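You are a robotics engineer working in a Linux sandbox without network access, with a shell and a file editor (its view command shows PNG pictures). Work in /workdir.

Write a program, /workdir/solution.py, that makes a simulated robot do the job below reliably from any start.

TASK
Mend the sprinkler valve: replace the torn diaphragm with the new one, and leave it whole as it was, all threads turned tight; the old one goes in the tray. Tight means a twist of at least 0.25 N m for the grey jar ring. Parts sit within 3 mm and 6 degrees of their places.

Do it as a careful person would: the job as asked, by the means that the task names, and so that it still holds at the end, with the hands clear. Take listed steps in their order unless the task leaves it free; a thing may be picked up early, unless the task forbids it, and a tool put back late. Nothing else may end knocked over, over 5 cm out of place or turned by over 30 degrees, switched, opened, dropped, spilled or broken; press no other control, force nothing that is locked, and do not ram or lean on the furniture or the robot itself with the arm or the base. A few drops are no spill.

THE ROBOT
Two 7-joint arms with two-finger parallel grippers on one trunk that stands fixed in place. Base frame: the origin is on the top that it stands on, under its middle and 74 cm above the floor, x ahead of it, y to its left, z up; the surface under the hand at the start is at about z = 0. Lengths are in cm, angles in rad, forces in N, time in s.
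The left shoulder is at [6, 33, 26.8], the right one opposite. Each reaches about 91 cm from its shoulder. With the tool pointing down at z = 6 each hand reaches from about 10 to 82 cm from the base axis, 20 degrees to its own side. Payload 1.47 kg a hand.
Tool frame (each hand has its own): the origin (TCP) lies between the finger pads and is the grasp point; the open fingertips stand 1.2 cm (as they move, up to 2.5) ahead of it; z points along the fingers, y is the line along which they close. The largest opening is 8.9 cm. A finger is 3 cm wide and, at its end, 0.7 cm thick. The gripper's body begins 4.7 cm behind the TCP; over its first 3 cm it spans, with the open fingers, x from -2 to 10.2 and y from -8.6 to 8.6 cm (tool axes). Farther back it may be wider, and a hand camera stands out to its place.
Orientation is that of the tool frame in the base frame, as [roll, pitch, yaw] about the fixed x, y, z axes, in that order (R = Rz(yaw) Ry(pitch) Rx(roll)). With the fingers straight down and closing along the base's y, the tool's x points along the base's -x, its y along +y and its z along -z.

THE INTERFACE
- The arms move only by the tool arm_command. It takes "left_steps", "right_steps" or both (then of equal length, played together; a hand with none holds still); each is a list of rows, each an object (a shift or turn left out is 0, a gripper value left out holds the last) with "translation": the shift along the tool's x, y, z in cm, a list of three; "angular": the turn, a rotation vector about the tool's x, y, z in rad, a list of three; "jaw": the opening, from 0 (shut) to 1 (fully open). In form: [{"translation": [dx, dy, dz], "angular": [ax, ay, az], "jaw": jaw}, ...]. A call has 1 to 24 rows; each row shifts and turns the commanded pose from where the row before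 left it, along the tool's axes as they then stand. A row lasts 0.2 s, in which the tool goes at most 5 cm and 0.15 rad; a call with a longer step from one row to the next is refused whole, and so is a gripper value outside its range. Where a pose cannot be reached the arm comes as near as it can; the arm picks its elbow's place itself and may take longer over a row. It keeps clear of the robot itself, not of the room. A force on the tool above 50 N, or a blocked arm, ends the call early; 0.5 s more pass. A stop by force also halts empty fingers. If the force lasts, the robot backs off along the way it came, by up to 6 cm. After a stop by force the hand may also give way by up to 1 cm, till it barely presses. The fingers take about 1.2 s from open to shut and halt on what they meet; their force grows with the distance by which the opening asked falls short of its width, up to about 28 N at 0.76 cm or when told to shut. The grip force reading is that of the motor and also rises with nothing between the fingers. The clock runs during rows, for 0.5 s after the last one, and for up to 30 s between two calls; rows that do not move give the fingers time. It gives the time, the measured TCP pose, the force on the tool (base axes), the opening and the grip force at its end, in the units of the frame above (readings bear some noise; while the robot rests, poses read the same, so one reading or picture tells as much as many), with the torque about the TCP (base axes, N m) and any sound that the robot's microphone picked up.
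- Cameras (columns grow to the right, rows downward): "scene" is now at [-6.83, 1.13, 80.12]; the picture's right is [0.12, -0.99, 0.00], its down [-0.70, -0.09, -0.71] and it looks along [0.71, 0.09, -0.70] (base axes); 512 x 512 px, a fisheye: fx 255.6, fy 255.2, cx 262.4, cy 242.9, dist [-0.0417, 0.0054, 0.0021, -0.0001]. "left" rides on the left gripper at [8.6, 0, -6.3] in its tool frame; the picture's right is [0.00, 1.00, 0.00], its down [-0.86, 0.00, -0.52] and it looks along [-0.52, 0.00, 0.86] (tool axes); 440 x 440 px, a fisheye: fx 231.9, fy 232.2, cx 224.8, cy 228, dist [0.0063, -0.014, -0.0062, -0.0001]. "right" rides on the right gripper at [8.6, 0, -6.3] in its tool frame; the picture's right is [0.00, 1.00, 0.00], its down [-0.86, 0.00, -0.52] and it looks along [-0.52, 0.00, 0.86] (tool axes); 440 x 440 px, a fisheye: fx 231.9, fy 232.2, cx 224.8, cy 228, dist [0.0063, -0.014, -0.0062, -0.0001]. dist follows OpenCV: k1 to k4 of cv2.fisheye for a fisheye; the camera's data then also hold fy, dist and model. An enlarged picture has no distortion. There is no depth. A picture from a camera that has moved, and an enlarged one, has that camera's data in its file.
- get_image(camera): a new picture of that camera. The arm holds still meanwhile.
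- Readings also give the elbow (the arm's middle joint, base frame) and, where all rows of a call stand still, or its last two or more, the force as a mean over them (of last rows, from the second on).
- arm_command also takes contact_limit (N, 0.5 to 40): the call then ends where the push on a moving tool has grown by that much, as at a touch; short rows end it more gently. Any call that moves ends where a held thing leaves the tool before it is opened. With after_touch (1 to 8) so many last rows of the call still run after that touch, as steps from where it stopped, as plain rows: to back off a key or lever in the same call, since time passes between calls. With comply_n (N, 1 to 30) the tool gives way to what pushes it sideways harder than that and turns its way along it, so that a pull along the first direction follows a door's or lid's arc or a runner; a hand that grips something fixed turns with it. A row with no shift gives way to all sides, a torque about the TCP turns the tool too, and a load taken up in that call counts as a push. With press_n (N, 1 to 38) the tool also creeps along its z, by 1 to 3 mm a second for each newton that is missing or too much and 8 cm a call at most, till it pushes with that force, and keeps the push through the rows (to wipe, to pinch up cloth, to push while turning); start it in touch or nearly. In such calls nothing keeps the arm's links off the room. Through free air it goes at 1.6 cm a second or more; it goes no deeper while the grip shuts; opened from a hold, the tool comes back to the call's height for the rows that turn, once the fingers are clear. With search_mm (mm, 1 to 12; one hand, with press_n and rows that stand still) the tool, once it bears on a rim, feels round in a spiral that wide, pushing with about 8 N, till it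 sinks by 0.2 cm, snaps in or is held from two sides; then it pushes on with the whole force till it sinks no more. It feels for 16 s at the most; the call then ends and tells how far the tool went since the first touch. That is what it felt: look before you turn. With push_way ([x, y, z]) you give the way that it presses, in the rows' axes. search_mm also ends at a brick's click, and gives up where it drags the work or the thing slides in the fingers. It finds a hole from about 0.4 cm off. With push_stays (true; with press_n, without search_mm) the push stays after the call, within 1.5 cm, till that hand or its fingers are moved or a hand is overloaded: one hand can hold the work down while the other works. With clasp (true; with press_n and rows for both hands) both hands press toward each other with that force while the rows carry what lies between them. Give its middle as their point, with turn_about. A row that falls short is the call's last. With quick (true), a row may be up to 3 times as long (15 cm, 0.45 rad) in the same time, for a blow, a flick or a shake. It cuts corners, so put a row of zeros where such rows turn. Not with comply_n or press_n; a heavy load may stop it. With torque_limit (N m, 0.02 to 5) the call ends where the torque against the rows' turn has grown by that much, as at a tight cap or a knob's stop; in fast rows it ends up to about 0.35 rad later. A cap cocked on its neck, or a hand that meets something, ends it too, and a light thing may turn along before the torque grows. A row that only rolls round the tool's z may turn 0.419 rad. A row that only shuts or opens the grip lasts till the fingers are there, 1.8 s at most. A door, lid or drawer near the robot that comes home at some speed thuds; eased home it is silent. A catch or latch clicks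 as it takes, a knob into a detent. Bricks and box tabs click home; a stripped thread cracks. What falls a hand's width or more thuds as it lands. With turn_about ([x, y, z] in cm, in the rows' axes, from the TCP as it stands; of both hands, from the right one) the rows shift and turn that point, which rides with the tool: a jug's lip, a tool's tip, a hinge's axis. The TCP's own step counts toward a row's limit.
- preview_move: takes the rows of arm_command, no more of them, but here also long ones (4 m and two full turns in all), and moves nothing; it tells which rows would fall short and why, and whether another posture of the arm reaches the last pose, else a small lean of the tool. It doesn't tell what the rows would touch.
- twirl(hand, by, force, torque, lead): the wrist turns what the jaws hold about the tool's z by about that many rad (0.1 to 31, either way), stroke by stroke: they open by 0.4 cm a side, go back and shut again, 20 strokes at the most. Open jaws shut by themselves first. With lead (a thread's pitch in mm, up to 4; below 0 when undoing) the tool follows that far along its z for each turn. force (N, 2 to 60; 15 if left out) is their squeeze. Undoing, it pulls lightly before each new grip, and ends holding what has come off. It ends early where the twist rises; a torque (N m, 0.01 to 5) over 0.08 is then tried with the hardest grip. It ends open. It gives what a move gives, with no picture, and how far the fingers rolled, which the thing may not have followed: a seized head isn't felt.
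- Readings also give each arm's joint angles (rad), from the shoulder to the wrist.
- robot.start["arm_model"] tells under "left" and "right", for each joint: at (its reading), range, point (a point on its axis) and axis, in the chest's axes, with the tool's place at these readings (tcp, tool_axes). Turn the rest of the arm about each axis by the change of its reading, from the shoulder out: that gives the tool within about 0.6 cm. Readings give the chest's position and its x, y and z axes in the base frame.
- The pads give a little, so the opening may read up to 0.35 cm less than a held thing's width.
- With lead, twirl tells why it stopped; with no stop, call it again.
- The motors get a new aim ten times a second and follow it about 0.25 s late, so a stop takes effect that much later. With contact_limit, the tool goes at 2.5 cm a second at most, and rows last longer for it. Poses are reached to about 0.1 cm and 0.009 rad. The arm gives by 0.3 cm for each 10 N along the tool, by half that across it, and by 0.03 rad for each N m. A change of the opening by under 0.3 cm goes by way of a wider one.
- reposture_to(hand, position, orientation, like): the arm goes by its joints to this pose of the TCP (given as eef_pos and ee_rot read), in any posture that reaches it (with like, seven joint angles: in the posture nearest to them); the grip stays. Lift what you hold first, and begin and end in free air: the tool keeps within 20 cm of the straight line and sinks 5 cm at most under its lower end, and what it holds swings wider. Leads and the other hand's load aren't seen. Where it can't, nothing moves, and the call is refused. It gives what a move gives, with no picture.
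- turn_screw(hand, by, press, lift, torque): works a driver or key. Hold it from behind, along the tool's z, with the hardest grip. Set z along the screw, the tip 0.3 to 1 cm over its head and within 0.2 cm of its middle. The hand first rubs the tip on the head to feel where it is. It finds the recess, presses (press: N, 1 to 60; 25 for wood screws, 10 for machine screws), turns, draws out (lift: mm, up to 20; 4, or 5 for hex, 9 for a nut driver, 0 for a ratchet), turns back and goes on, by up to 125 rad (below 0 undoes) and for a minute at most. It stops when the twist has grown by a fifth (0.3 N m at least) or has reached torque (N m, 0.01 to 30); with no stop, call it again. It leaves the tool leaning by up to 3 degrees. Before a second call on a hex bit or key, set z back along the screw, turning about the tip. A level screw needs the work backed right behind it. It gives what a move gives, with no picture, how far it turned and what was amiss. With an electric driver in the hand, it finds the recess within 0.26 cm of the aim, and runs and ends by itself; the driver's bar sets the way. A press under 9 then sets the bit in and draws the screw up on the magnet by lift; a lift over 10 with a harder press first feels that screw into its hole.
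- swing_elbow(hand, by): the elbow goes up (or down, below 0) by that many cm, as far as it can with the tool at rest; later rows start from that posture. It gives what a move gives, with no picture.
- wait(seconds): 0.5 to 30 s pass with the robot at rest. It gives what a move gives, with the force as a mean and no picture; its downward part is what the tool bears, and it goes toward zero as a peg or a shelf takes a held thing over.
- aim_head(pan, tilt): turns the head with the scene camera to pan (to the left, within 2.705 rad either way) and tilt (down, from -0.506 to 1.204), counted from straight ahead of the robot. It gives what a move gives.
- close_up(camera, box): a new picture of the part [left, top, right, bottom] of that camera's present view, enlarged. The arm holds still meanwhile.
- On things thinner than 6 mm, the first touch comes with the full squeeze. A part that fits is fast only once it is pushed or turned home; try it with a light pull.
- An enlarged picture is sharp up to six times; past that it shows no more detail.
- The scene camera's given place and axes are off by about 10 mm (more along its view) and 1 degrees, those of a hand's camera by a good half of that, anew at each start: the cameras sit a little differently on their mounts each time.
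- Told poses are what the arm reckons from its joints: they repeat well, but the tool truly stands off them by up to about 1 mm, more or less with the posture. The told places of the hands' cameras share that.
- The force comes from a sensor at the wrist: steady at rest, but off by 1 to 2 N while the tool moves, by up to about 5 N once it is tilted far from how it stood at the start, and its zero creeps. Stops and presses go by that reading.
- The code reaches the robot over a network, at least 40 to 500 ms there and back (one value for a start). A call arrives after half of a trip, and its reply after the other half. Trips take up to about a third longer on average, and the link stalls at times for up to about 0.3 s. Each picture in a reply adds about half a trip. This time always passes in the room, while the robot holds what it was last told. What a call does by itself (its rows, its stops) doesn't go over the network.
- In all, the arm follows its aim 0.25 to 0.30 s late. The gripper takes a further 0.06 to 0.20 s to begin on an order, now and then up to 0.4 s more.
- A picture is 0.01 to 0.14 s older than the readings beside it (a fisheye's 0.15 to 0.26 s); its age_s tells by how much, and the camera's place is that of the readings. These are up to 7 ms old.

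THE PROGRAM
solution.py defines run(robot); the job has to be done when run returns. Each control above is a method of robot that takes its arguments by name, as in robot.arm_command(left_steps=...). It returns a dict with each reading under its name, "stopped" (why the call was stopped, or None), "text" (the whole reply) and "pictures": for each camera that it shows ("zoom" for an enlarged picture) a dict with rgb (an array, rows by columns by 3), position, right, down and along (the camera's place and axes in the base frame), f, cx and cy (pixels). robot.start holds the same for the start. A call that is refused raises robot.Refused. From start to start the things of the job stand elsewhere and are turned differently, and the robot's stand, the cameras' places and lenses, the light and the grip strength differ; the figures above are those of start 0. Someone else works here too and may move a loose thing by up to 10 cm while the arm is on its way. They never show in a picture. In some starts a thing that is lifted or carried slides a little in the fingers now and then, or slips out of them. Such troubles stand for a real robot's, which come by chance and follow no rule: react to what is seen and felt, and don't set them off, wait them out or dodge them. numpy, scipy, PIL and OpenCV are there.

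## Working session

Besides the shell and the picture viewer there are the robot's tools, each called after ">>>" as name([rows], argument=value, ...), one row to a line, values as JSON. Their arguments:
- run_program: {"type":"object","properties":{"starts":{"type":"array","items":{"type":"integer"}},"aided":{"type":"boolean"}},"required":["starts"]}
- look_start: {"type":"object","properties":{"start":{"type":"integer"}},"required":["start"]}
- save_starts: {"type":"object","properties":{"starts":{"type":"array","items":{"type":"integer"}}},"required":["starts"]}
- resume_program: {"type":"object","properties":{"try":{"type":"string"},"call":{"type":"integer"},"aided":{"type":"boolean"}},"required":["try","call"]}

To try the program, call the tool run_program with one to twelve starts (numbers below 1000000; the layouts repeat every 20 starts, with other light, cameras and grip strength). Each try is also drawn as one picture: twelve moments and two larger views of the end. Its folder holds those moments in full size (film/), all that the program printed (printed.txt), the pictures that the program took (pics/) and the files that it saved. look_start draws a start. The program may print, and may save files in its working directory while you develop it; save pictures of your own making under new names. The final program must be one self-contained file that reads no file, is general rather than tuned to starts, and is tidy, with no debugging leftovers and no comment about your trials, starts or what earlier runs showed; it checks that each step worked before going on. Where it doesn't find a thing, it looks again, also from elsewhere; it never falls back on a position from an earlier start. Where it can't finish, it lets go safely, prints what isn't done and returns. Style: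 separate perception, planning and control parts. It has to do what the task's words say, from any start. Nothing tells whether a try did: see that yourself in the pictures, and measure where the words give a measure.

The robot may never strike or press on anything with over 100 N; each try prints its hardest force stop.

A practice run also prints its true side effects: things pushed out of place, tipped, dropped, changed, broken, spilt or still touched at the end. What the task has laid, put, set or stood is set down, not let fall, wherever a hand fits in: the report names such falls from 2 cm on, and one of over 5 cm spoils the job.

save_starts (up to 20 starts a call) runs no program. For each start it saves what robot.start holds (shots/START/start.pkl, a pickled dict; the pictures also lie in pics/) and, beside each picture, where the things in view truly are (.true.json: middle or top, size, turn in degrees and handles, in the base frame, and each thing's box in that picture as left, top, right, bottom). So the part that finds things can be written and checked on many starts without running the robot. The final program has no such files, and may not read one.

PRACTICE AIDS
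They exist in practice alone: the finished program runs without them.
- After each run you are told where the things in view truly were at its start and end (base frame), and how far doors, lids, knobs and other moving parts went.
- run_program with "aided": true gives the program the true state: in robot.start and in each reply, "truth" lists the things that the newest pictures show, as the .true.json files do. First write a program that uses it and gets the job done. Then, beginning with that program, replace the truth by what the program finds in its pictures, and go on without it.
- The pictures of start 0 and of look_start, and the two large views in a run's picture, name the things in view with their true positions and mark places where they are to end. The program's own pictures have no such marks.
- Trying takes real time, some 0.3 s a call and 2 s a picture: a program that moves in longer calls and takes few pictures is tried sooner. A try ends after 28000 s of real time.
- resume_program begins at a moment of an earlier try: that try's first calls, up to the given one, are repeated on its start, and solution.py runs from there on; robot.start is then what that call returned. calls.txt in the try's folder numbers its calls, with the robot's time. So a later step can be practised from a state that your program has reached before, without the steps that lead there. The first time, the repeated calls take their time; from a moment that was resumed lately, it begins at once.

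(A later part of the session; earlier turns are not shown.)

```bash
cd /workdir && ls && wc -l src/*.py && cat src/a_models.py
```

```text
__pycache__
dev
pics
runs
shots
solution.py
src
start0
  244 src/a_models.py
  308 src/b_perception.py
  182 src/c_planning.py
  164 src/d_control.py
  392 src/e_job.py
   65 src/z_debug.py
 1355 total
"""Replaces the torn diaphragm of a jar-top sprinkler valve.

The ring is unscrewed; ring, bonnet and spring are put on the mat; the torn diaphragm goes into
the tray; the new one, the spring, the bonnet and the ring go back in, and the ring is tightened.
Lengths are in cm and angles in rad. A pose is a 4 x 4 matrix, in the base frame unless noted.
"""
from collections import namedtuple

import cv2
import numpy as np
from scipy import ndimage
from scipy.optimize import least_squares
from scipy.spatial.transform import Rotation


# ======================================================================================
# Geometry
# ======================================================================================

def frame(position=(0, 0, 0), axes=np.eye(3)):
    pose = np.eye(4)
    pose[:3, :3], pose[:3, 3] = axes, position
    return pose


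def turn(x=0.0, y=0.0, z=0.0):
    """The rotation that has the given rotation vector."""
    return cv2.Rodrigues(np.array([x, y, z], float))[0]


def inverse(pose):
    return frame(-pose[:3, :3].T @ pose[:3, 3], pose[:3, :3].T)


def transform(pose, points):
    return np.asarray(points) @ pose[:3, :3].T + pose[:3, 3]


def shifted(pose, x=0.0, y=0.0, z=0.0):
    return frame(pose[:3, 3] + [x, y, z], pose[:3, :3])


def at_height(pose, z):
    return shifted(pose, z=z - pose[2, 3])


def wrap(angle):
    return (angle + np.pi) % (2 * np.pi) - np.pi


def downward(heading):
    """Tool axes with the fingers pointing down and the camera on the side of `heading`."""
    return turn(z=heading) @ np.diag([1.0, -1.0, -1.0])


def heading_of(pose):
    return np.arctan2(pose[0, 1], -pose[1, 1])


def lean_of(pose):
    """The angle between a pose's z axis and the upright."""
    return np.arccos(np.clip(pose[2, 2], -1, 1))


def apart(a, b):
    """The level distance between two poses."""
    return np.hypot(*(a[:2, 3] - b[:2, 3]))


def lattice(*axes):
    return np.stack(np.meshgrid(*axes, indexing='ij'), -1)


# ======================================================================================
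# Models of the parts and of the hand
# ======================================================================================

class Lathe:
    """A body of revolution about z, given by its (radius, z) profile.

    `rims` are the corners of the profile that show as edges; `walls` are the pieces
    (radius, z, radius, z) of the profile whose silhouettes show.
    """
    CELL = 0.02
    SPACING = 0.2

    def __init__(self, profile, rims, walls):
        self.profile, self.walls = np.array(profile, float), walls
        self.radius, self.height = self.profile.max(0)
        section = np.zeros((int(self.height / self.CELL) + 12, int(self.radius / self.CELL) + 16), np.uint8)
        corners = np.round(self.profile / self.CELL + 5).astype(np.int32)
        corners[self.profile[:, 0] == 0, 0] = 0
        self.section = cv2.erode(cv2.fillPoly(section, [corners], 1), np.ones((5, 5), np.uint8)) > 0
        self.rims, self.rim_tangents = self.circles(self.profile[rims], self.SPACING)
        self.hull = self.circles(self.profile, 0.5)[0]

    @staticmethod
    def circles(corners, spacing):
        points, tangents = [], []
        for radius, z in corners[corners[:, 0] > 0]:
            a = np.linspace(0, 2 * np.pi, max(24, int(2 * np.pi * radius / spacing)), endpoint=False)
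            points.append(np.c_[radius * np.cos(a), radius * np.sin(a), 0 * a + z])
            tangents.append(np.c_[-np.sin(a), np.cos(a), 0 * a])
        return np.vstack(points), np.vstack(tangents)

    def contains(self, points):
        row = np.clip(points[..., 2] / self.CELL + 5.5, 0, self.section.shape[0] - 1)
        column = np.minimum(np.hypot(points[..., 0], points[..., 1]) / self.CELL + 5.5, self.section.shape[1] - 1)
        return self.section[row.astype(int), column.astype(int)]

    def edges(self, eye):
        """Points and tangents of the lines that can show as edges from `eye`."""
        points, tangents = [self.rims], [self.rim_tangents]
        for r0, z0, r1, z1 in self.walls:
            slope = (r1 - r0) / (z1 - z0)
            cosine = (r0 + slope * (eye[2] - z0)) / max(np.hypot(eye[0], eye[1]), 1e-6)
            if abs(cosine) > 0.8:
                continue
            z = np.arange(z0 + self.SPACING / 2, z1, self.SPACING)
            radius = r0 + slope * (z - z0)
            for a in np.arctan2(eye[1], eye[0]) + np.arccos(cosine) * np.array([1, -1]):
                points.append(np.c_[radius * np.cos(a), radius * np.sin(a), z])
                tangents.append(np.tile([slope * np.cos(a), slope * np.sin(a), 1], (len(z), 1)))
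        return np.vstack(points), np.vstack(tangents)


class Coil:
    """A right-handed coil spring with closed ends, standing on z = 0."""

    def __init__(self, radius, wire, height, turns):
        self.wire, self.radius, self.height = wire, radius + wire, height
        t = np.linspace(0, turns, 25 * turns)
        z = np.interp(t, [0, 1, turns - 1, turns], [wire, 3.3 * wire, height - 3.3 * wire, height - wire])
        self.line = np.c_[radius * np.cos(2 * np.pi * t), radius * np.sin(2 * np.pi * t), z]
        self.tangents = np.gradient(self.line, axis=0)
        self.tangents /= np.linalg.norm(self.tangents, axis=1, keepdims=True)
        self.hull = Lathe.circles(np.array([[self.radius, 0], [self.radius, height]]), 0.5)[0]

    def contains(self, points):
        return np.zeros(points.shape[:-1], bool)

    def edges(self, eye):
        across = np.cross(self.tangents, eye - self.line)
        across *= self.wire / np.linalg.norm(across, axis=1, keepdims=True)
        points = np.vstack([self.line + across, self.line - across])
        rays = (eye - points) / np.linalg.norm(eye - points, axis=1, keepdims=True)
        offsets = self.line - points[:, None]
        ahead = np.einsum('ijk,ik->ij', offsets, rays)
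        behind_wire = (ahead > 0.25) & ((offsets ** 2).sum(2) - ahead ** 2 < (1.5 * self.wire) ** 2)
        seen = ~behind_wire.any(1)
        return points[seen], np.vstack([self.tangents, self.tangents])[seen]


class Plate:
    """The top of a box that stands on z = 0."""

    def __init__(self, length, width, height):
        corners = np.array([[-1, -1], [1, -1], [1, 1], [-1, 1], [-1, -1]]) * [length / 2, width / 2]
        sides = [np.linspace(a, b, int(np.hypot(*(b - a)) / 0.4))[2:-2] for a, b in zip(corners, corners[1:])]
        self.points = np.pad(np.vstack(sides), ((0, 0), (0, 1)), constant_values=height)
        self.tangents = np.pad(np.vstack([np.gradient(side, axis=0) for side in sides]), ((0, 0), (0, 1)))

    def contains(self, points):
        return np.zeros(points.shape[:-1], bool)

    def edges(self, eye):
        return self.points, self.tangents


class Stack:
    """Shapes on a common axis, each with the height of its foot."""

    def __init__(self, layers):
        self.layers = layers
        self.height = max(foot + shape.height for shape, foot in layers)

    def contains(self, points):
        return np.any([shape.contains(points - [0, 0, foot]) for shape, foot in self.layers], axis=0)

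    def edges(self, eye):
        found = [(shape.edges(eye - [0, 0, foot]), foot) for shape, foot in self.layers if isinstance(shape, Lathe)]
        return np.vstack([e[0] + [0, 0, foot] for e, foot in found]), np.vstack([e[1] for e, _ in found])


class Fingers:
    """The hand at a given opening, in the tool frame."""

    def __init__(self, gap):
        self.gap = gap
        self.tip = np.interp(gap, [0, 2.5, 5.8, 7.5, 8.9], [2.45, 2.4, 2.0, 1.65, 1.2])

    def contains(self, points):
        out, back = np.abs(points[..., 1]) - self.gap / 2, self.tip - points[..., 2]
        thickness = np.where(back > 1, 1.6 + np.clip(1.8 * (back - 3.5), 0, 3.6), 0.85)
        return (np.abs(points[..., 0]) < 1.56) & (out > -0.06) & (out < thickness) & (back > -0.1)

    def underside(self):
        """Points on the fingers, their links, the palm, the camera and the wrist."""
        half, flare = self.gap / 2, np.linspace(0, 2.1, 6)
        pieces = [lattice(np.linspace(-1.5, 1.5, 5), [half, half + 0.7], [self.tip]),
                  lattice(np.linspace(-1.5, 1.5, 5), [half + 1.2], [self.tip - 1]),
                  *[np.c_[0 * flare + x, half + 1.3 + 1.8 * flare, self.tip - 3.8 - flare] for x in (-0.8, 0.8)],
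                  lattice([-2.2, 0, 2.2], np.linspace(0, 5.2, 5), [-4.7]),
                  lattice(np.linspace(6, 10.4, 4), [0, 2.2], [-4.7]),
                  lattice([-5.8, -4], [0, 2], [-7.5]),
                  lattice([-5.5, 0, 5.5], [0, 5.5], [-13])]
        side = np.vstack([piece.reshape(-1, 3) for piece in pieces])
        return np.vstack([side, side * [1, -1, 1]])


RING_SHAPE = Lathe([(2.55, 0), (2.85, 0), (2.85, 1.8), (2.71, 2), (1.87, 2), (1.87, 1.71), (2.55, 1.71)],
                   rims=[0, 3, 4, 5], walls=[(2.92, 0.1, 2.92, 1.8)])
BONNET_SHAPE = Lathe([(0, 0), (2.05, 0), (2.05, 0.64), (2.42, 0.64), (2.42, 1), (1.81, 1.03), (1.655, 2.8),
                      (1.4, 3.05), (1.2, 3.05), (1.2, 5.5), (1.05, 5.7), (0, 5.7)],
                     rims=[1, 3, 4, 5, 6, 9, 10], walls=[(1.81, 1.03, 1.655, 2.8), (1.2, 4.1, 1.2, 5.5)])
SPRING_SHAPE = Coil(radius=0.77, wire=0.077, height=2.2, turns=6)
DIAPHRAGM_SHAPE = Lathe([(0, 0), (1.1, 0), (1.1, 0.88), (2.06, 0.9), (2.06, 1.15), (1.85, 1.15), (1.78, 1.3),
                         (1.7, 1.15), (1.37, 1.15), (1.37, 1.4), (0.6, 1.4), (0.6, 3.07), (0.455, 3.2), (0, 3.2)],
                        rims=[1, 3, 4, 9, 10, 11, 12], walls=[(0.6, 1.4, 0.6, 3.07), (1.1, 0, 1.1, 0.88)])
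BODY_SHAPE = Lathe([(0, 0), (1.5, 0), (1.5, 6), (2.4, 6.9), (2.4, 8.9), (2.36, 8.96), (2.215, 8.96), (2.14, 8.8),
                    (2.14, 8.03), (1.75, 8.03), (1.75, 6.5), (0, 6.5)],
                   rims=[5, 6, 7, 8], walls=[(2.4, 7.5, 2.4, 8.8)])

# seat: height of the foot in the valve; entry: how much higher it first meets its guide;
# grip: height of the TCP over the foot; width: the opening that holds it; squeeze: the opening asked for.
Part = namedtuple('Part', 'name shape seat entry grip width squeeze')
RING = Part('jar ring', RING_SHAPE, 8.45, 1.1, 2.5, 5.8, 0.0)
BONNET = Part('bonnet', BONNET_SHAPE, 8.35, 0.65, 5.55, 2.44, 0.0)
SPRING = Part('spring', SPRING_SHAPE, 8.5, 1.8, 3.1, 1.68, 1.3)
TORN = Part('torn diaphragm', DIAPHRAGM_SHAPE, 7.1, 1.0, 4.4, 1.2, 0.0)
NEW = Part('new diaphragm', DIAPHRAGM_SHAPE, 7.1, 1.0, 4.4, 1.2, 0.0)

RING_HOME = 7.7             # height of the ring's foot when it is screwed down
PITCH = 0.25
BOARD = (26.0, 8.6, 1.6)    # length, width and height of the valve's board
PIPES = (25.0, 4.8, 6.6)    # the room that the pipes take up on it
TRAY = (11.0, 9.0, 2.4)
TRAY_FLOOR = 0.4

MAX_GAP = 8.9
SHOULDERS = {'left': np.array([6.0, 33.0]), 'right': np.array([6.0, -33.0])}
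NOMINAL_MOUNT = frame([8.6, 0, -6.3], turn(y=-0.5439) @ turn(z=np.pi / 2))
```

```bash
cd /workdir && cat src/b_perception.py
```

```text
# ======================================================================================
# Perception
# ======================================================================================

EDGE_CONTRAST = 0.04    # the gradient of log colour at which an edge counts half

Sighting = namedtuple('Sighting', 'pose support')


def camera_pose(picture):
    return frame(picture['position'], np.c_[picture['right'], picture['down'], picture['along']])


class View:
    """An enlarged (pinhole) picture with its camera's pose and, for a hand camera, the hand's."""

    def __init__(self, picture, camera, tool=None, gap=MAX_GAP):
        self.rgb, self.f = picture['rgb'], picture['f']
        self.centre = np.array([picture['cx'], picture['cy']])
        self.camera, self.tool = camera, tool
        self.screens = [] if tool is None else [(Fingers(gap), tool)]
        colour = cv2.GaussianBlur(np.log(self.rgb.astype(np.float32) + 14), (0, 0), 1.1)
        grey = colour.mean(2, keepdims=True)
        colour = grey + 2.5 * (colour - grey)
        self.gradients = [cv2.Sobel(colour, cv2.CV_32F, dx, 1 - dx, scale=1 / 8) for dx in (1, 0)]
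        self.oriented = None

    def project(self, points, camera=None):
        local = transform(inverse(self.camera if camera is None else camera), points)
        return self.centre + self.f * local[..., :2] / np.maximum(local[..., 2:], 1e-3)

    def shows(self, pixels):
        return ((pixels > 4) & (pixels < np.array(self.rgb.shape[1::-1]) - 5)).all(-1)

    def scale(self, point):
        """Pixels per cm at a point."""
        return self.f / transform(inverse(self.camera), point)[2]

    def outline(self, shape, pose, screens=(), camera=None):
        """The visible edge points of a placed shape, with their pixels and normals."""
        camera = self.camera if camera is None else camera
        eye = camera[:3, 3]
        points, tangents = shape.edges(transform(inverse(pose), eye))
        placed = transform(pose, points)
        pixels = self.project(placed, camera)
        rays = (eye - placed) / np.linalg.norm(eye - placed, axis=1, keepdims=True)
        steps = np.r_[np.arange(0.06, 1, 0.08), np.arange(1, 8, 0.15)]
        path = placed[:, None] + rays[:, None] * steps[:, None]
        seen = self.shows(pixels)
        for screen, where in [(shape, pose), *screens, *self.screens]:
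            seen &= ~screen.contains(transform(inverse(where), path)).any(1)
        along = self.project(transform(pose, points + 0.01 * tangents), camera) - pixels
        along /= np.linalg.norm(along, axis=1, keepdims=True) + 1e-9
        return points[seen], pixels[seen], np.c_[-along[:, 1], along[:, 0]][seen]

    def screened(self, points, screens=()):
        """Which points the fingers, or what they hold, hide."""
        rays = points - self.camera[:3, 3]
        rays = rays / np.linalg.norm(rays, axis=-1, keepdims=True)
        hidden = np.zeros(points.shape[:-1], bool)
        for distance in np.arange(6, 16, 0.25):
            for screen, where in [*screens, *self.screens]:
                hidden |= screen.contains(transform(inverse(where), self.camera[:3, 3] + distance * rays))
        return ndimage.binary_dilation(hidden, iterations=3)

    @staticmethod
    def edge_strength(gx, gy, nx, ny):
        across = np.linalg.norm(gx * nx + gy * ny, axis=-1)
        return np.maximum(0, across - np.linalg.norm(gy * nx - gx * ny, axis=-1))

    def nearest_edges(self, pixels, normals, reach):
        """For each pixel, how far along its normal the likeliest edge lies, and that edge's weight."""
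        steps = np.arange(-np.ceil(1.5 * reach) - 1, np.ceil(1.5 * reach) + 1.1, 0.5)
        probes = (pixels[:, None] + steps[:, None] * normals[:, None]).astype(np.float32)
        gx, gy = (cv2.remap(g, probes, None, cv2.INTER_LINEAR) for g in self.gradients)
        strength = self.edge_strength(gx, gy, normals[:, 0, None, None], normals[:, 1, None, None])
        before, here, after = strength[:, :-2], strength[:, 1:-1], strength[:, 2:]
        weight = ((here >= before) & (here > after)) * here / (here + EDGE_CONTRAST)
        best = np.arange(len(pixels)), (weight * np.exp(-0.5 * (steps[1:-1] / reach) ** 2)).argmax(1)
        bend = np.minimum(before[best] - 2 * here[best] + after[best], -1e-9)
        return steps[1:-1][best[1]] + 0.5 * np.clip(0.5 * (before[best] - after[best]) / bend, -0.5, 0.5), weight[best]

    def support(self, shape, pose, screens=()):
        """The share of a placed shape's visible edges that the picture bears out."""
        _, pixels, normals = self.outline(shape, pose, screens)
        if len(pixels) < 20:
            return 0.0
        offsets, weights = self.nearest_edges(pixels, normals, 1.0)
        return float(np.mean(np.minimum(1, weights / 0.3) * (np.abs(offsets) < 1.2)))

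    def best_shift(self, pixels, normals, reach):
        """The shift of an outline, within `reach` pixels, that covers the most edges; and how well."""
        margin = 200
        if self.oriented is None:
            self.oriented = []
            for a in np.arange(8, dtype=np.float32) * np.float32(np.pi / 8):
                strength = self.edge_strength(*self.gradients, np.cos(a), np.sin(a))
                strength = cv2.dilate(strength / (strength + EDGE_CONTRAST), np.ones((3, 3), np.uint8))
                self.oriented.append(np.pad(strength, margin))
        reach = 2 * int(min(reach, margin) / 2)
        bins = np.round(np.arctan2(normals[:, 1], normals[:, 0]) / (np.pi / 8)).astype(int) % 8
        votes = np.zeros((reach + 1, reach + 1), np.float32)
        for (u, v), k in zip(np.round(pixels).astype(int) + margin, bins):
            votes += self.oriented[k][v - reach:v + reach + 1:2, u - reach:u + reach + 1:2]
        row, column = np.unravel_index(votes.argmax(), votes.shape)
        return 2 * np.array([column, row]) - reach, votes.max() / max(len(pixels), 40)

    def colours(self, points):
        """Masks of mat, wood, red and blue at a grid of points, and of those that are in the picture."""
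        pixels = self.project(points).astype(np.float32)
        rgb = cv2.remap(cv2.GaussianBlur(self.rgb, (0, 0), 0.8), pixels, None, cv2.INTER_LINEAR)
        red, green, blue = np.moveaxis(np.log(rgb.astype(np.float32) + 6), -1, 0)
        shown = self.shows(pixels)
        over_red, over_blue = green - red, green - blue
        greenish = shown & (np.minimum(over_red, over_blue) > 0.07)
        tint = [np.median(c[greenish]) if greenish.sum() > 50 else 0.2 for c in (over_red, over_blue)]
        redder, bluer = tint[0] - over_red, tint[1] - over_blue
        return {'shown': shown,
                'mat': shown & (redder < 0.55 * tint[0]) & (bluer < 0.65 * tint[1]),
                'wood': shown & (redder > 0.2) & (redder < 0.6) & (bluer < 0.02),
                'red': shown & (redder > 0.42) & (bluer > 0.02),
                'blue': shown & (bluer > 0.45) & (redder < 0.1)}


def fit_edges(shape, views, place, spread, values=None, reaches=(5, 3, 2, 1.5), screens=()):
    """Adjusts some values till a shape's edges lie on those of the views.

    place(values, view) gives the poses of the camera and of the shape; `spread` is how far
    each value is expected to be from zero.
    """
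    values = np.zeros(len(spread)) if values is None else values
    for reach in reaches:
        matches = []
        for view in views:
            camera, pose = place(values, view)
            points, pixels, normals = view.outline(shape, pose, screens, camera)
            if len(points):
                offsets, weights = view.nearest_edges(pixels, normals, reach)
                matches.append((view, points, pixels + offsets[:, None] * normals, weights[:, None] * normals))

        def misfit(trial):
            errors = [trial / spread * 0.25]
            for view, points, targets, normals in matches:
                camera, pose = place(trial, view)
                errors.append(((view.project(transform(pose, points), camera) - targets) * normals).sum(1))
            return np.concatenate(errors)

        values = least_squares(misfit, values, x_scale=spread, loss='cauchy', f_scale=reach / 4, max_nfev=12).x
    return values


def nudged(pose, values):
    """A pose shifted along the base's axes and turned about its own origin."""
    return frame(pose[:3, 3] + values[:3], turn(*values[3:]) @ pose[:3, :3])


def slide_onto(view, shape, pose, reach, screens=()):
    """A pose moved level by up to `reach` to where its outline covers the most edges; and how well."""
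    points, pixels, normals = view.outline(shape, pose, screens)
    if len(points) < 20:
        return pose, 0.0
    middle = transform(pose, points.mean(0))
    shift, votes = view.best_shift(pixels, normals, reach * view.scale(middle))
    ray = view.camera[:3, :3] @ np.r_[(view.project(middle) + shift - view.centre) / view.f, 1]
    eye = view.camera[:3, 3]
    return shifted(pose, *(eye + ray * (middle[2] - eye[2]) / ray[2] - middle)), votes


LEVEL = np.array([0.5, 0.5, 1e-4, 1e-5, 1e-5, 1.0])     # spreads for a thing that stands on a known surface
FREE = np.array([0.5, 0.5, 0.5, 0.15, 0.15, 1.0])


def refine(view, shape, pose, spread=LEVEL, screens=(), reaches=(5, 3, 2, 1.5)):
    """The pose near the given one that fits the view best."""
    spin = 1.0 if isinstance(shape, (Coil, Plate)) else 0.0
    spread = np.array(spread, float)

    def place(values, _):
        return view.camera, nudged(pose, np.r_[values[:5], 0]) @ frame(axes=turn(z=spin * values[5]))

    found = place(fit_edges(shape, [view], place, spread, None, reaches, screens), view)[1]
    return Sighting(found, view.support(shape, found, screens))


def locate(view, shape, guesses, reach, spread=LEVEL, screens=()):
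    """Looks for a shape within `reach` of any of the guessed poses."""
    if isinstance(shape, Coil):
        guesses = [guess @ frame(axes=turn(z=a)) for guess in guesses for a in np.arange(8) * np.pi / 4]
    tries = sorted((slide_onto(view, shape, guess, reach, screens) for guess in guesses), key=lambda t: -t[1])
    sightings = []
    for pose, _ in tries[:3]:
        pose = slide_onto(view, shape, pose, 0.4, screens)[0]
        sightings.append(refine(view, shape, pose, spread, screens))
    return max(sightings, key=lambda sighting: sighting.support)


class Calibration:
    """Finds a hand camera's mount and the valve's axis together, from views of the valve."""
    SPREAD = np.array([0.7, 0.7, 0.7, 0.012, 0.012, 0.012, 2.0, 2.0])

    def __init__(self, shape, guess):
        self.shape, self.guess = shape, guess
        self.values = np.zeros(8)
        self.views, self.anchors = [], []

    def mount(self, values=None):
        values = self.values if values is None else values
        return NOMINAL_MOUNT @ frame(values[:3], turn(*values[3:6]))

    def valve(self, values=None):
        return shifted(self.guess, *(self.values if values is None else values)[6:])

    def place(self, values, view):
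        return view.tool @ self.mount(values), self.valve(values)

    def add(self, view, reach):
        """Takes in a view in which the valve may be up to `reach` off its expected place."""
        view.camera = self.place(self.values, view)[0]
        tries = [slide_onto(view, self.shape, shifted(self.valve(), z=z), reach) for z in (-1, 0, 1)]
        pose = slide_onto(view, self.shape, max(tries, key=lambda t: t[1])[0], 0.5)[0]
        pose = refine(view, self.shape, pose, [0.5, 0.5, 1, 0.02, 0.02, 1], reaches=(6, 4, 3, 2)).pose
        if view.support(self.shape, pose) < 0.4:
            return False
        points = view.outline(self.shape, pose)[0][::10]
        self.views.append(view)
        self.anchors.append((points, view.project(transform(pose, points))))

        def misfit(values):
            errors = [values / self.SPREAD]
            for seen, (local, pixels) in zip(self.views, self.anchors):
                camera, valve = self.place(values, seen)
                errors.append(0.3 * (seen.project(transform(valve, local), camera) - pixels).ravel())
            return np.concatenate(errors)

        self.values = least_squares(misfit, self.values, x_scale=self.SPREAD).x
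        return True

    def finish(self):
        """Fits all views at once and gives the support of each."""
        self.values = fit_edges(self.shape, self.views, self.place, self.SPREAD, self.values, (4, 3, 2, 1.5))
        for view in self.views:
            view.camera = self.place(self.values, view)[0]
        return [view.support(self.shape, self.valve()) for view in self.views]


def inside_box(points, pose, size, margin=0.0):
    """Which points lie over a level rectangle."""
    local = np.abs((points[..., :2] - pose[:2, 3]) @ pose[:2, :2])
    return (local[..., 0] < size[0] / 2 + margin) & (local[..., 1] < size[1] / 2 + margin)


def find_rectangle(points, filled, edged, size):
    """The pose of the rectangle that best fits a top-down grid of evidence, and a score up to 1.

    `filled` is 1 where the thing's colour shows, -1 where it doesn't and 0 where that is unknown;
    `edged` is the same for the colour that is wanted just inside the rectangle's border.
    """
    cell = points[1, 0, 0] - points[0, 0, 0]
    half = int((np.hypot(*size[:2]) / 2 + 1.5) / cell)
    patch = lattice(*[np.arange(-half, half + 1) * cell] * 2)

    def best_at(angle):
        pose = frame(axes=turn(z=angle))
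        core, body, around = (inside_box(patch, pose, size, m).astype(np.float32) for m in (-1.2, 0, 1.2))
        layers = [(filled, body), (edged, body - core), (-filled, around - body)]
        scores = sum(cv2.filter2D(image.astype(np.float32), -1, kernel / kernel.sum(), borderType=cv2.BORDER_CONSTANT)
                     for image, kernel in layers) / 3
        peak = np.unravel_index(scores.argmax(), scores.shape)
        return float(scores[peak]), angle, points[peak][:2]

    _, angle, _ = max((best_at(a) for a in np.radians(np.arange(0, 180, 6))), key=lambda t: t[0])
    score, angle, middle = max((best_at(angle + a) for a in np.radians(np.arange(-4, 5))), key=lambda t: t[0])
    return Sighting(frame([*middle, 0], turn(z=angle)), score)


def find_board(view, points):
    colours = view.colours(points + [0, 0, BOARD[2]])
    shown = colours['shown']
    return find_rectangle(points, shown - 2.0 * colours['mat'], 2.0 * colours['wood'] - shown, BOARD)


def find_tray(view, points, hidden=False):
    colours = view.colours(points + [0, 0, TRAY[2] / 2])
    red = (2.0 * colours['red'] - colours['shown']) * ~np.asarray(hidden)
    return find_rectangle(points, red, red, TRAY)


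def patch_around(pose, half, cell):
    """A top-down grid of points on the mat."""
    steps = np.arange(-half, half + cell / 2, cell)
    return lattice(pose[0, 3] + steps, pose[1, 3] + steps, [0.0])[:, :, 0]


def blue_share(view, pose):
    """How much of a diaphragm's plate and stem looks blue."""
    points = transform(pose, Lathe.circles(np.array([[1.0, 1.4], [0.3, 3.2], [0.5, 2.3]]), 0.2)[0])
    red, _, blue = cv2.remap(view.rgb, view.project(points)[None].astype(np.float32), None, cv2.INTER_LINEAR)[0].T + 6.0
    return np.mean(blue > 1.35 * red)


def blobs(points, mask, smallest, largest):
    """The middles of a top-down mask's patches whose areas lie within the given bounds."""
    area = (points[1, 0, 0] - points[0, 0, 0]) ** 2
    labels, count = ndimage.label(mask, np.ones((3, 3)))
    patches = (points[labels == k] for k in range(1, count + 1))
    return [frame(patch.mean(0)) for patch in patches if smallest <= len(patch) * area <= largest]
```

```bash
cd /workdir && cat src/c_planning.py src/d_control.py
```

```text
# ======================================================================================
# Planning
# ======================================================================================

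class Obstacles:
    """Distances to what stands on the table, from a grid of heights."""

    def __init__(self, table, heights):
        self.table, self.heights = table, heights
        self.levels = np.unique(heights[heights > 0])
        self.distances = np.stack([cv2.distanceTransform((heights < level).astype(np.uint8), cv2.DIST_L2, 5)
                                   for level in self.levels], -1) * table.CELL - table.CELL / 2

    def room(self, points):
        """The distance from each point to the nearest obstacle."""
        above = np.maximum(0, points[..., 2:] - self.levels)
        return np.hypot(np.maximum(0, self.distances[self.table.cells(points)]), above).min(-1)

    def hide(self, points, eye):
        """Which points on the mat lie under or behind an obstacle for a camera at `eye`."""
        hidden = np.zeros(points.shape[:-1], bool)
        for z in np.arange(0.1, min(self.levels[-1], eye[2]), 0.5):
            hidden |= self.heights[self.table.cells(points + (eye - points) * z / eye[2])] > z
        return hidden


class Table:
    """What is known of the table: the valve's board, the tray, the loose parts and other things."""
    CELL = 0.5
    POINTS = lattice(np.arange(-4, 66, CELL), np.arange(-48, 48, CELL), [0.0])[:, :, 0]
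    CLUTTER_HEIGHT = 4.5
    CARD_SLOPE, CARD_HEIGHT = 2.1, 28.0

    def __init__(self, board, tray):
        self.board, self.tray = board, tray
        self.inside = [TORN, SPRING, BONNET, RING]
        self.loose = {}
        self.clutter = np.zeros(self.POINTS.shape[:2])
        self.bare = np.zeros(self.POINTS.shape[:2], bool)

    def cells(self, points):
        index = np.round((points[..., :2] - self.POINTS[0, 0, :2]) / self.CELL).astype(int)
        return tuple(np.clip(index[..., k], 0, self.POINTS.shape[k] - 1) for k in (0, 1))

    def distance_from(self, xy):
        return np.linalg.norm(self.POINTS[..., :2] - xy, axis=-1)

    def stack(self, without=None, ring_foot=RING.seat):
        """The valve's body with the parts that are in it."""
        parts = [part for part in self.inside if part is not without]
        return Stack([(BODY_SHAPE, 0)] + [(p.shape, ring_foot if p is RING else p.seat) for p in parts])

    def obstacles(self, without=None, clutter=True):
        heights = self.clutter * clutter

        def put(mask, height):
            heights[mask] = np.maximum(heights[mask], height)

        put(inside_box(self.POINTS, self.board, BOARD), BOARD[2])
        put(inside_box(self.POINTS, self.board, PIPES), PIPES[2])
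        for shape, foot in self.stack(without).layers:
            put(self.distance_from(self.board[:2, 3]) < shape.radius, foot + shape.height)
        if self.tray is not None:
            put(inside_box(self.POINTS, self.tray, TRAY) & ~inside_box(self.POINTS, self.tray, TRAY, -0.6), TRAY[2])
        for part, pose in self.loose.items():
            if part is not without:
                hull = transform(pose, part.shape.hull)
                corners = cv2.convexHull(np.stack(self.cells(hull)[::-1], 1).astype(np.int32))
                put(cv2.fillConvexPoly(np.zeros(heights.shape, np.uint8), corners, 1) > 0, round(hull[:, 2].max(), 1))
        return Obstacles(self, heights)

    def unexplained(self, view, points, colours, margin, clutter=True):
        """Which points on the mat show neither the mat nor something known."""
        known = self.obstacles(clutter=clutter).hide(points, view.camera[:3, 3])
        if self.tray is not None:
            known |= inside_box(points, self.tray, TRAY)
        cell = points[1, 0, 0] - points[0, 0, 0]
        return colours['shown'] & ~colours['mat'] & (ndimage.distance_transform_edt(~known) * cell > margin)

    def survey(self, view):
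        """Notes the bare mat and takes all else that the head camera shows for an obstacle."""
        colours = view.colours(self.POINTS)
        self.bare = colours['mat']
        robot = (self.POINTS[..., 0] < 15) & (np.abs(self.POINTS[..., 1]) < 6.5)
        for shoulder in SHOULDERS.values():
            robot |= self.distance_from(shoulder) < 14
        other = self.unexplained(view, self.POINTS, colours, 1.3, clutter=False) & ~robot
        other = ndimage.binary_opening(other, np.ones((2, 2)))
        self.clutter = other * self.CLUTTER_HEIGHT
        beyond = self.POINTS[..., 0] > self.board[0, 3] + 2
        labels, count = ndimage.label(ndimage.binary_opening(other & beyond, np.ones((9, 9))))
        for label in range(1, count + 1):
            self.add_card(labels == label)

    def add_card(self, silhouette):
        """Takes a large silhouette that runs out of the far side of the map for a card leaning back."""
        if not silhouette[-6:].any():
            return
        corners = cv2.convexHull(np.argwhere(silhouette)[:, ::-1].astype(np.int32))
        card = cv2.fillConvexPoly(np.zeros(silhouette.shape, np.uint8), corners, 1) > 0
        heights = np.minimum(self.CARD_HEIGHT, np.ceil(1 + self.CARD_SLOPE * self.CELL * np.cumsum(card, 0))) * card
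        self.clutter = np.maximum(self.clutter, ndimage.maximum_filter(heights, (1, 5)))

    def on_card(self, pose):
        return self.clutter[self.cells(pose[:3, 3])] > self.CLUTTER_HEIGHT

    def parking_spots(self, part, side):
        """Bare places for a part, the best first: roomy, near the valve and easy to reach."""
        room = self.obstacles(without=part).room(self.POINTS)
        room = np.minimum(room, ndimage.distance_transform_edt(self.bare) * self.CELL + 1) - part.shape.radius
        reach = self.distance_from(SHOULDERS[side])
        cost = (0.25 * self.distance_from(self.board[:2, 3]) - np.minimum(room, 5.0)
                + 0.6 * np.maximum(0, 28 - reach) + 0.6 * np.maximum(0, 20 - self.distance_from([0, 0])))
        cost[(room < 1.5) | (self.POINTS[..., 0] < 10)] = np.inf
        while np.isfinite(cost.min()):
            spot = self.POINTS[np.unravel_index(cost.argmin(), cost.shape)]
            cost[self.distance_from(spot[:2]) < 4] = np.inf
            yield frame(spot)


def outward(side, pose):
    """The heading away from an arm's base, at which its wrist is in the middle of its range."""
    x, y = pose[:2, 3] - SHOULDERS[side]
    return np.arctan2(y, x)


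def tool_for(place, heading, grip):
    """The tool pose that stands a part upright at a place; `grip` is the part's pose in the tool frame."""
    axis = downward(heading) @ grip[:3, 2]
    pivot = np.cross(axis, [0, 0, 1])
    axes = turn(*pivot / max(np.linalg.norm(pivot), 1e-9) * np.arccos(np.clip(axis[2], -1, 1))) @ downward(heading)
    return frame(place[:3, 3] - axes @ grip[:3, 3], axes)


def plain_grip(part):
    return frame([0, 0, part.grip], np.diag([1.0, -1.0, -1.0]))


def rank_tools(obstacles, side, place, grip, gap, target_height):
    """Tool poses all round a place, the best first: the hand has room and its camera sees the place."""
    hand, ranked = Fingers(gap).underside(), []
    target = place[:3, 3] + [0, 0, target_height]
    for twist in np.linspace(-2.5, 2.5, 21):
        tool = tool_for(place, outward(side, place) + twist, grip)
        room = obstacles.room(transform(tool, hand)).min()
        sight = obstacles.room(np.linspace(target, (tool @ NOMINAL_MOUNT)[:3, 3], 12)[2:]).min()
        if room > 0.2:
            ranked.append((0.2 * abs(twist) - min(room, 2.0) - 0.5 * min(sight, 1.5), len(ranked), tool))
    return [tool for *_, tool in sorted(ranked)]


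def between(side, start, target, step, swing, twist=None):
    """Poses along a straight move, turning the way that keeps the wrist in its range.

    `twist` is about how far the wrist is turned from its middle at the start, where that is known.
    """
    first = outward(side, start) + (twist or 0.0)
    first += wrap(heading_of(start) - first)
    sweep = outward(side, target) + wrap(heading_of(target) - outward(side, target)) - first
    if abs(wrap(sweep)) < 0.3:
        sweep = wrap(sweep)
    rest = Rotation.from_matrix(start[:3, :3].T @ turn(z=-sweep) @ target[:3, :3]).as_rotvec()
    shift = target[:3, 3] - start[:3, 3]
    count = max(1, int(np.ceil(max(np.linalg.norm(shift) / step, (abs(sweep) + np.linalg.norm(rest)) / swing))))
    return [frame(start[:3, 3] + shift * t, turn(z=sweep * t) @ start[:3, :3] @ turn(*rest * t))
            for t in np.arange(1, count + 1) / count]


def plan_route(obstacles, side, start, target, body, detour=False):
    """Waypoints up, across and down, as low as leaves room for `body` (points in the tool frame)."""
    stops = [start, target]
    if detour:
        middle = between(side, start, target, 5, 0.5)
        stops.insert(1, shifted(middle[len(middle) // 2], x=10))
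    swept = np.vstack([transform(at_height(pose, 0), body) for a, b in zip(stops, stops[1:])
                       for pose in [a, *between(side, a, b, 1.5, 0.2)]])
    height = max(start[2, 3], target[2, 3], 6.5 - swept[:, 2].min())
    while height < 40 and obstacles.room(swept + [0, 0, height]).min() < 1.6:
        height += 0.5
    return [at_height(stop, height) for stop in stops] + [target]


# ======================================================================================
# Control
# ======================================================================================

class Trouble(Exception):
    """A step did not work out."""


class Dropped(Trouble):
    """The held part has left the fingers."""


class Link:
    """The robot, with its latest readings."""

    def __init__(self, robot):
        self.robot, self.readings, self.settled = robot, robot.start, False

    def act(self, control, **arguments):
        try:
            self.readings = getattr(self.robot, control)(**arguments)
        except self.robot.Refused as refusal:
            raise Trouble(f'{control} was refused: {refusal}')
        self.settled = False
        return self.readings

    def settle(self):
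        if not self.settled:
            self.act('wait', seconds=0.8)
            self.settled = True

    def close_up(self, camera, local, radius):
        """An enlarged picture of the ball of that radius round a point given in the camera's frame."""
        lens = self.robot.start['pictures'][camera]
        size = lens['rgb'].shape[0]
        aside = max(np.hypot(*local[:2]), 1e-6)
        middle = [lens['cx'], lens['cy']] + lens['f'] * np.arctan2(aside, local[2]) * local[:2] / aside
        half = np.clip(lens['f'] * np.arctan(radius / np.linalg.norm(local)), size / 12, size / 2.8)
        u, v = np.clip(middle, half, size - half)
        self.settle()
        box = [int(u - half), int(v - half), int(u + half), int(v + half)]
        return self.robot.close_up(camera=camera, box=box)['pictures']['zoom']


class Arm:
    """One arm with its gripper and its camera."""

    def __init__(self, link, side):
        self.link, self.side = link, side
        self.sign = 1 if side == 'left' else -1
        self.offsets = []           # of the tool's place as the camera's data give it, from its reading
        self.mount = NOMINAL_MOUNT
        self.valve = None           # the valve's axis as this arm sees it, once its camera is calibrated
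        self.part = self.grip = None
        self.aim = self.pose

    def reading(self, name):
        return self.link.readings[f'{self.side}_{name}']

    @property
    def pose(self):
        offset = np.mean(self.offsets, 0) if self.offsets else 0
        axes = Rotation.from_euler('xyz', self.reading('ee_rot')).as_matrix()
        return frame(np.array(self.reading('eef_pos')) + offset, axes)

    @property
    def gap(self):
        return self.reading('finger_gap')

    @property
    def twist(self):
        return self.sign * self.reading('joint angles')[6]

    def body(self, gap=None):
        """Points on the hand and on what it holds, in the tool frame."""
        points = Fingers(self.gap if gap is None else gap).underside()
        return points if self.part is None else np.vstack([points, transform(self.grip, self.part.shape.hull[::3])])

    def look(self, point, radius):
        self.link.settle()
        picture = self.link.close_up(self.side, transform(inverse(self.pose @ self.mount), point), radius)
        tool = camera_pose(picture) @ inverse(NOMINAL_MOUNT)
        before = self.pose
        self.offsets.append(tool[:3, 3] - self.reading('eef_pos'))
        self.aim = shifted(self.aim, *(self.pose - before)[:3, 3])
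        return View(picture, tool @ self.mount, tool, self.gap)

    @staticmethod
    def rows(start, poses):
        steps = [inverse(a) @ b for a, b in zip([start, *poses], poses)]
        return [{'translation': step[:3, 3].tolist(), 'angular': Rotation.from_matrix(step[:3, :3]).as_rotvec().tolist()}
                for step in steps]

    def can_follow(self, route):
        poses = [self.aim]
        for k, stop in enumerate(route):
            poses += between(self.side, poses[-1], stop, 9.0, 0.6, self.twist if k < 2 else None)
        if len(poses) > 25:
            poses = [poses[k] for k in np.linspace(0, len(poses) - 1, 25).round().astype(int)]
        try:
            preview = self.link.robot.preview_move(**{f'{self.side}_steps': self.rows(poses[0], poses[1:])})
        except self.link.robot.Refused:
            return False
        return 'fall short' not in preview['text']

    def command(self, rows, **options):
        """Sends rows and checks that a held part is still there; tells whether the call was stopped."""
        reply = self.link.act('arm_command', **{f'{self.side}_steps': rows}, **options)
        short = 'out of reach' in reply['text']
        if reply['stopped'] or short:
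            self.aim = self.pose
        if self.part is not None and self.gap < self.part.width - 0.3:
            raise Dropped(f'the {self.part.name} slipped out of the fingers')
        if short:
            raise Trouble(f'the {self.side} arm fell short')
        return bool(reply['stopped'])

    def follow(self, poses, **options):
        for k in range(0, len(poses), 24):
            rows = self.rows(self.aim, poses[k:k + 24])
            self.aim = poses[k:k + 24][-1]
            if self.command(rows, **options):
                return True
        return False

    def feel(self, target, force, step=0.15):
        """Moves straight toward a pose till something pushes back; tells whether it did."""
        return self.follow(between(self.side, self.aim, target, step, 0.05, self.twist), contact_limit=force)

    def move(self, target):
        """Moves straight to a pose through free air."""
        if np.allclose(target, self.aim, atol=0.003):
            return
        step = 4.0 if self.part is None else 2.5
        if self.follow(between(self.side, self.aim, target, step, 0.14, self.twist)):
            raise Trouble(f'the {self.side} arm was stopped on its way')

    def roll(self, angle, rate=0.41, lead=0.0, **options):
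        """Turns about the tool's z, following a thread of the given pitch."""
        turns = np.linspace(0, angle, int(np.ceil(abs(angle) / rate)) + 1)[1:]
        return self.follow([self.aim @ frame([0, 0, lead * a / (2 * np.pi)], turn(z=a)) for a in turns], **options)

    def set_gap(self, gap):
        self.command([{'jaw': min(1.0, gap / MAX_GAP)}])

    def release(self, gap):
        self.part = None
        self.set_gap(gap)

    def line_up(self, place):
        """Brings the foot of the held part over a place as closely as the arm can."""
        for _ in range(5):
            self.link.settle()
            error = (place - self.pose @ self.grip)[:2, 3]
            if np.hypot(*error) < 0.04:
                break
            self.move(shifted(self.aim, *0.8 * error))

    def press(self, force, **options):
        """Pushes along the tool's z with the given force."""
        self.command([{'translation': [0, 0, 0]}] * 10, press_n=force, **options)
        self.aim = self.pose
```

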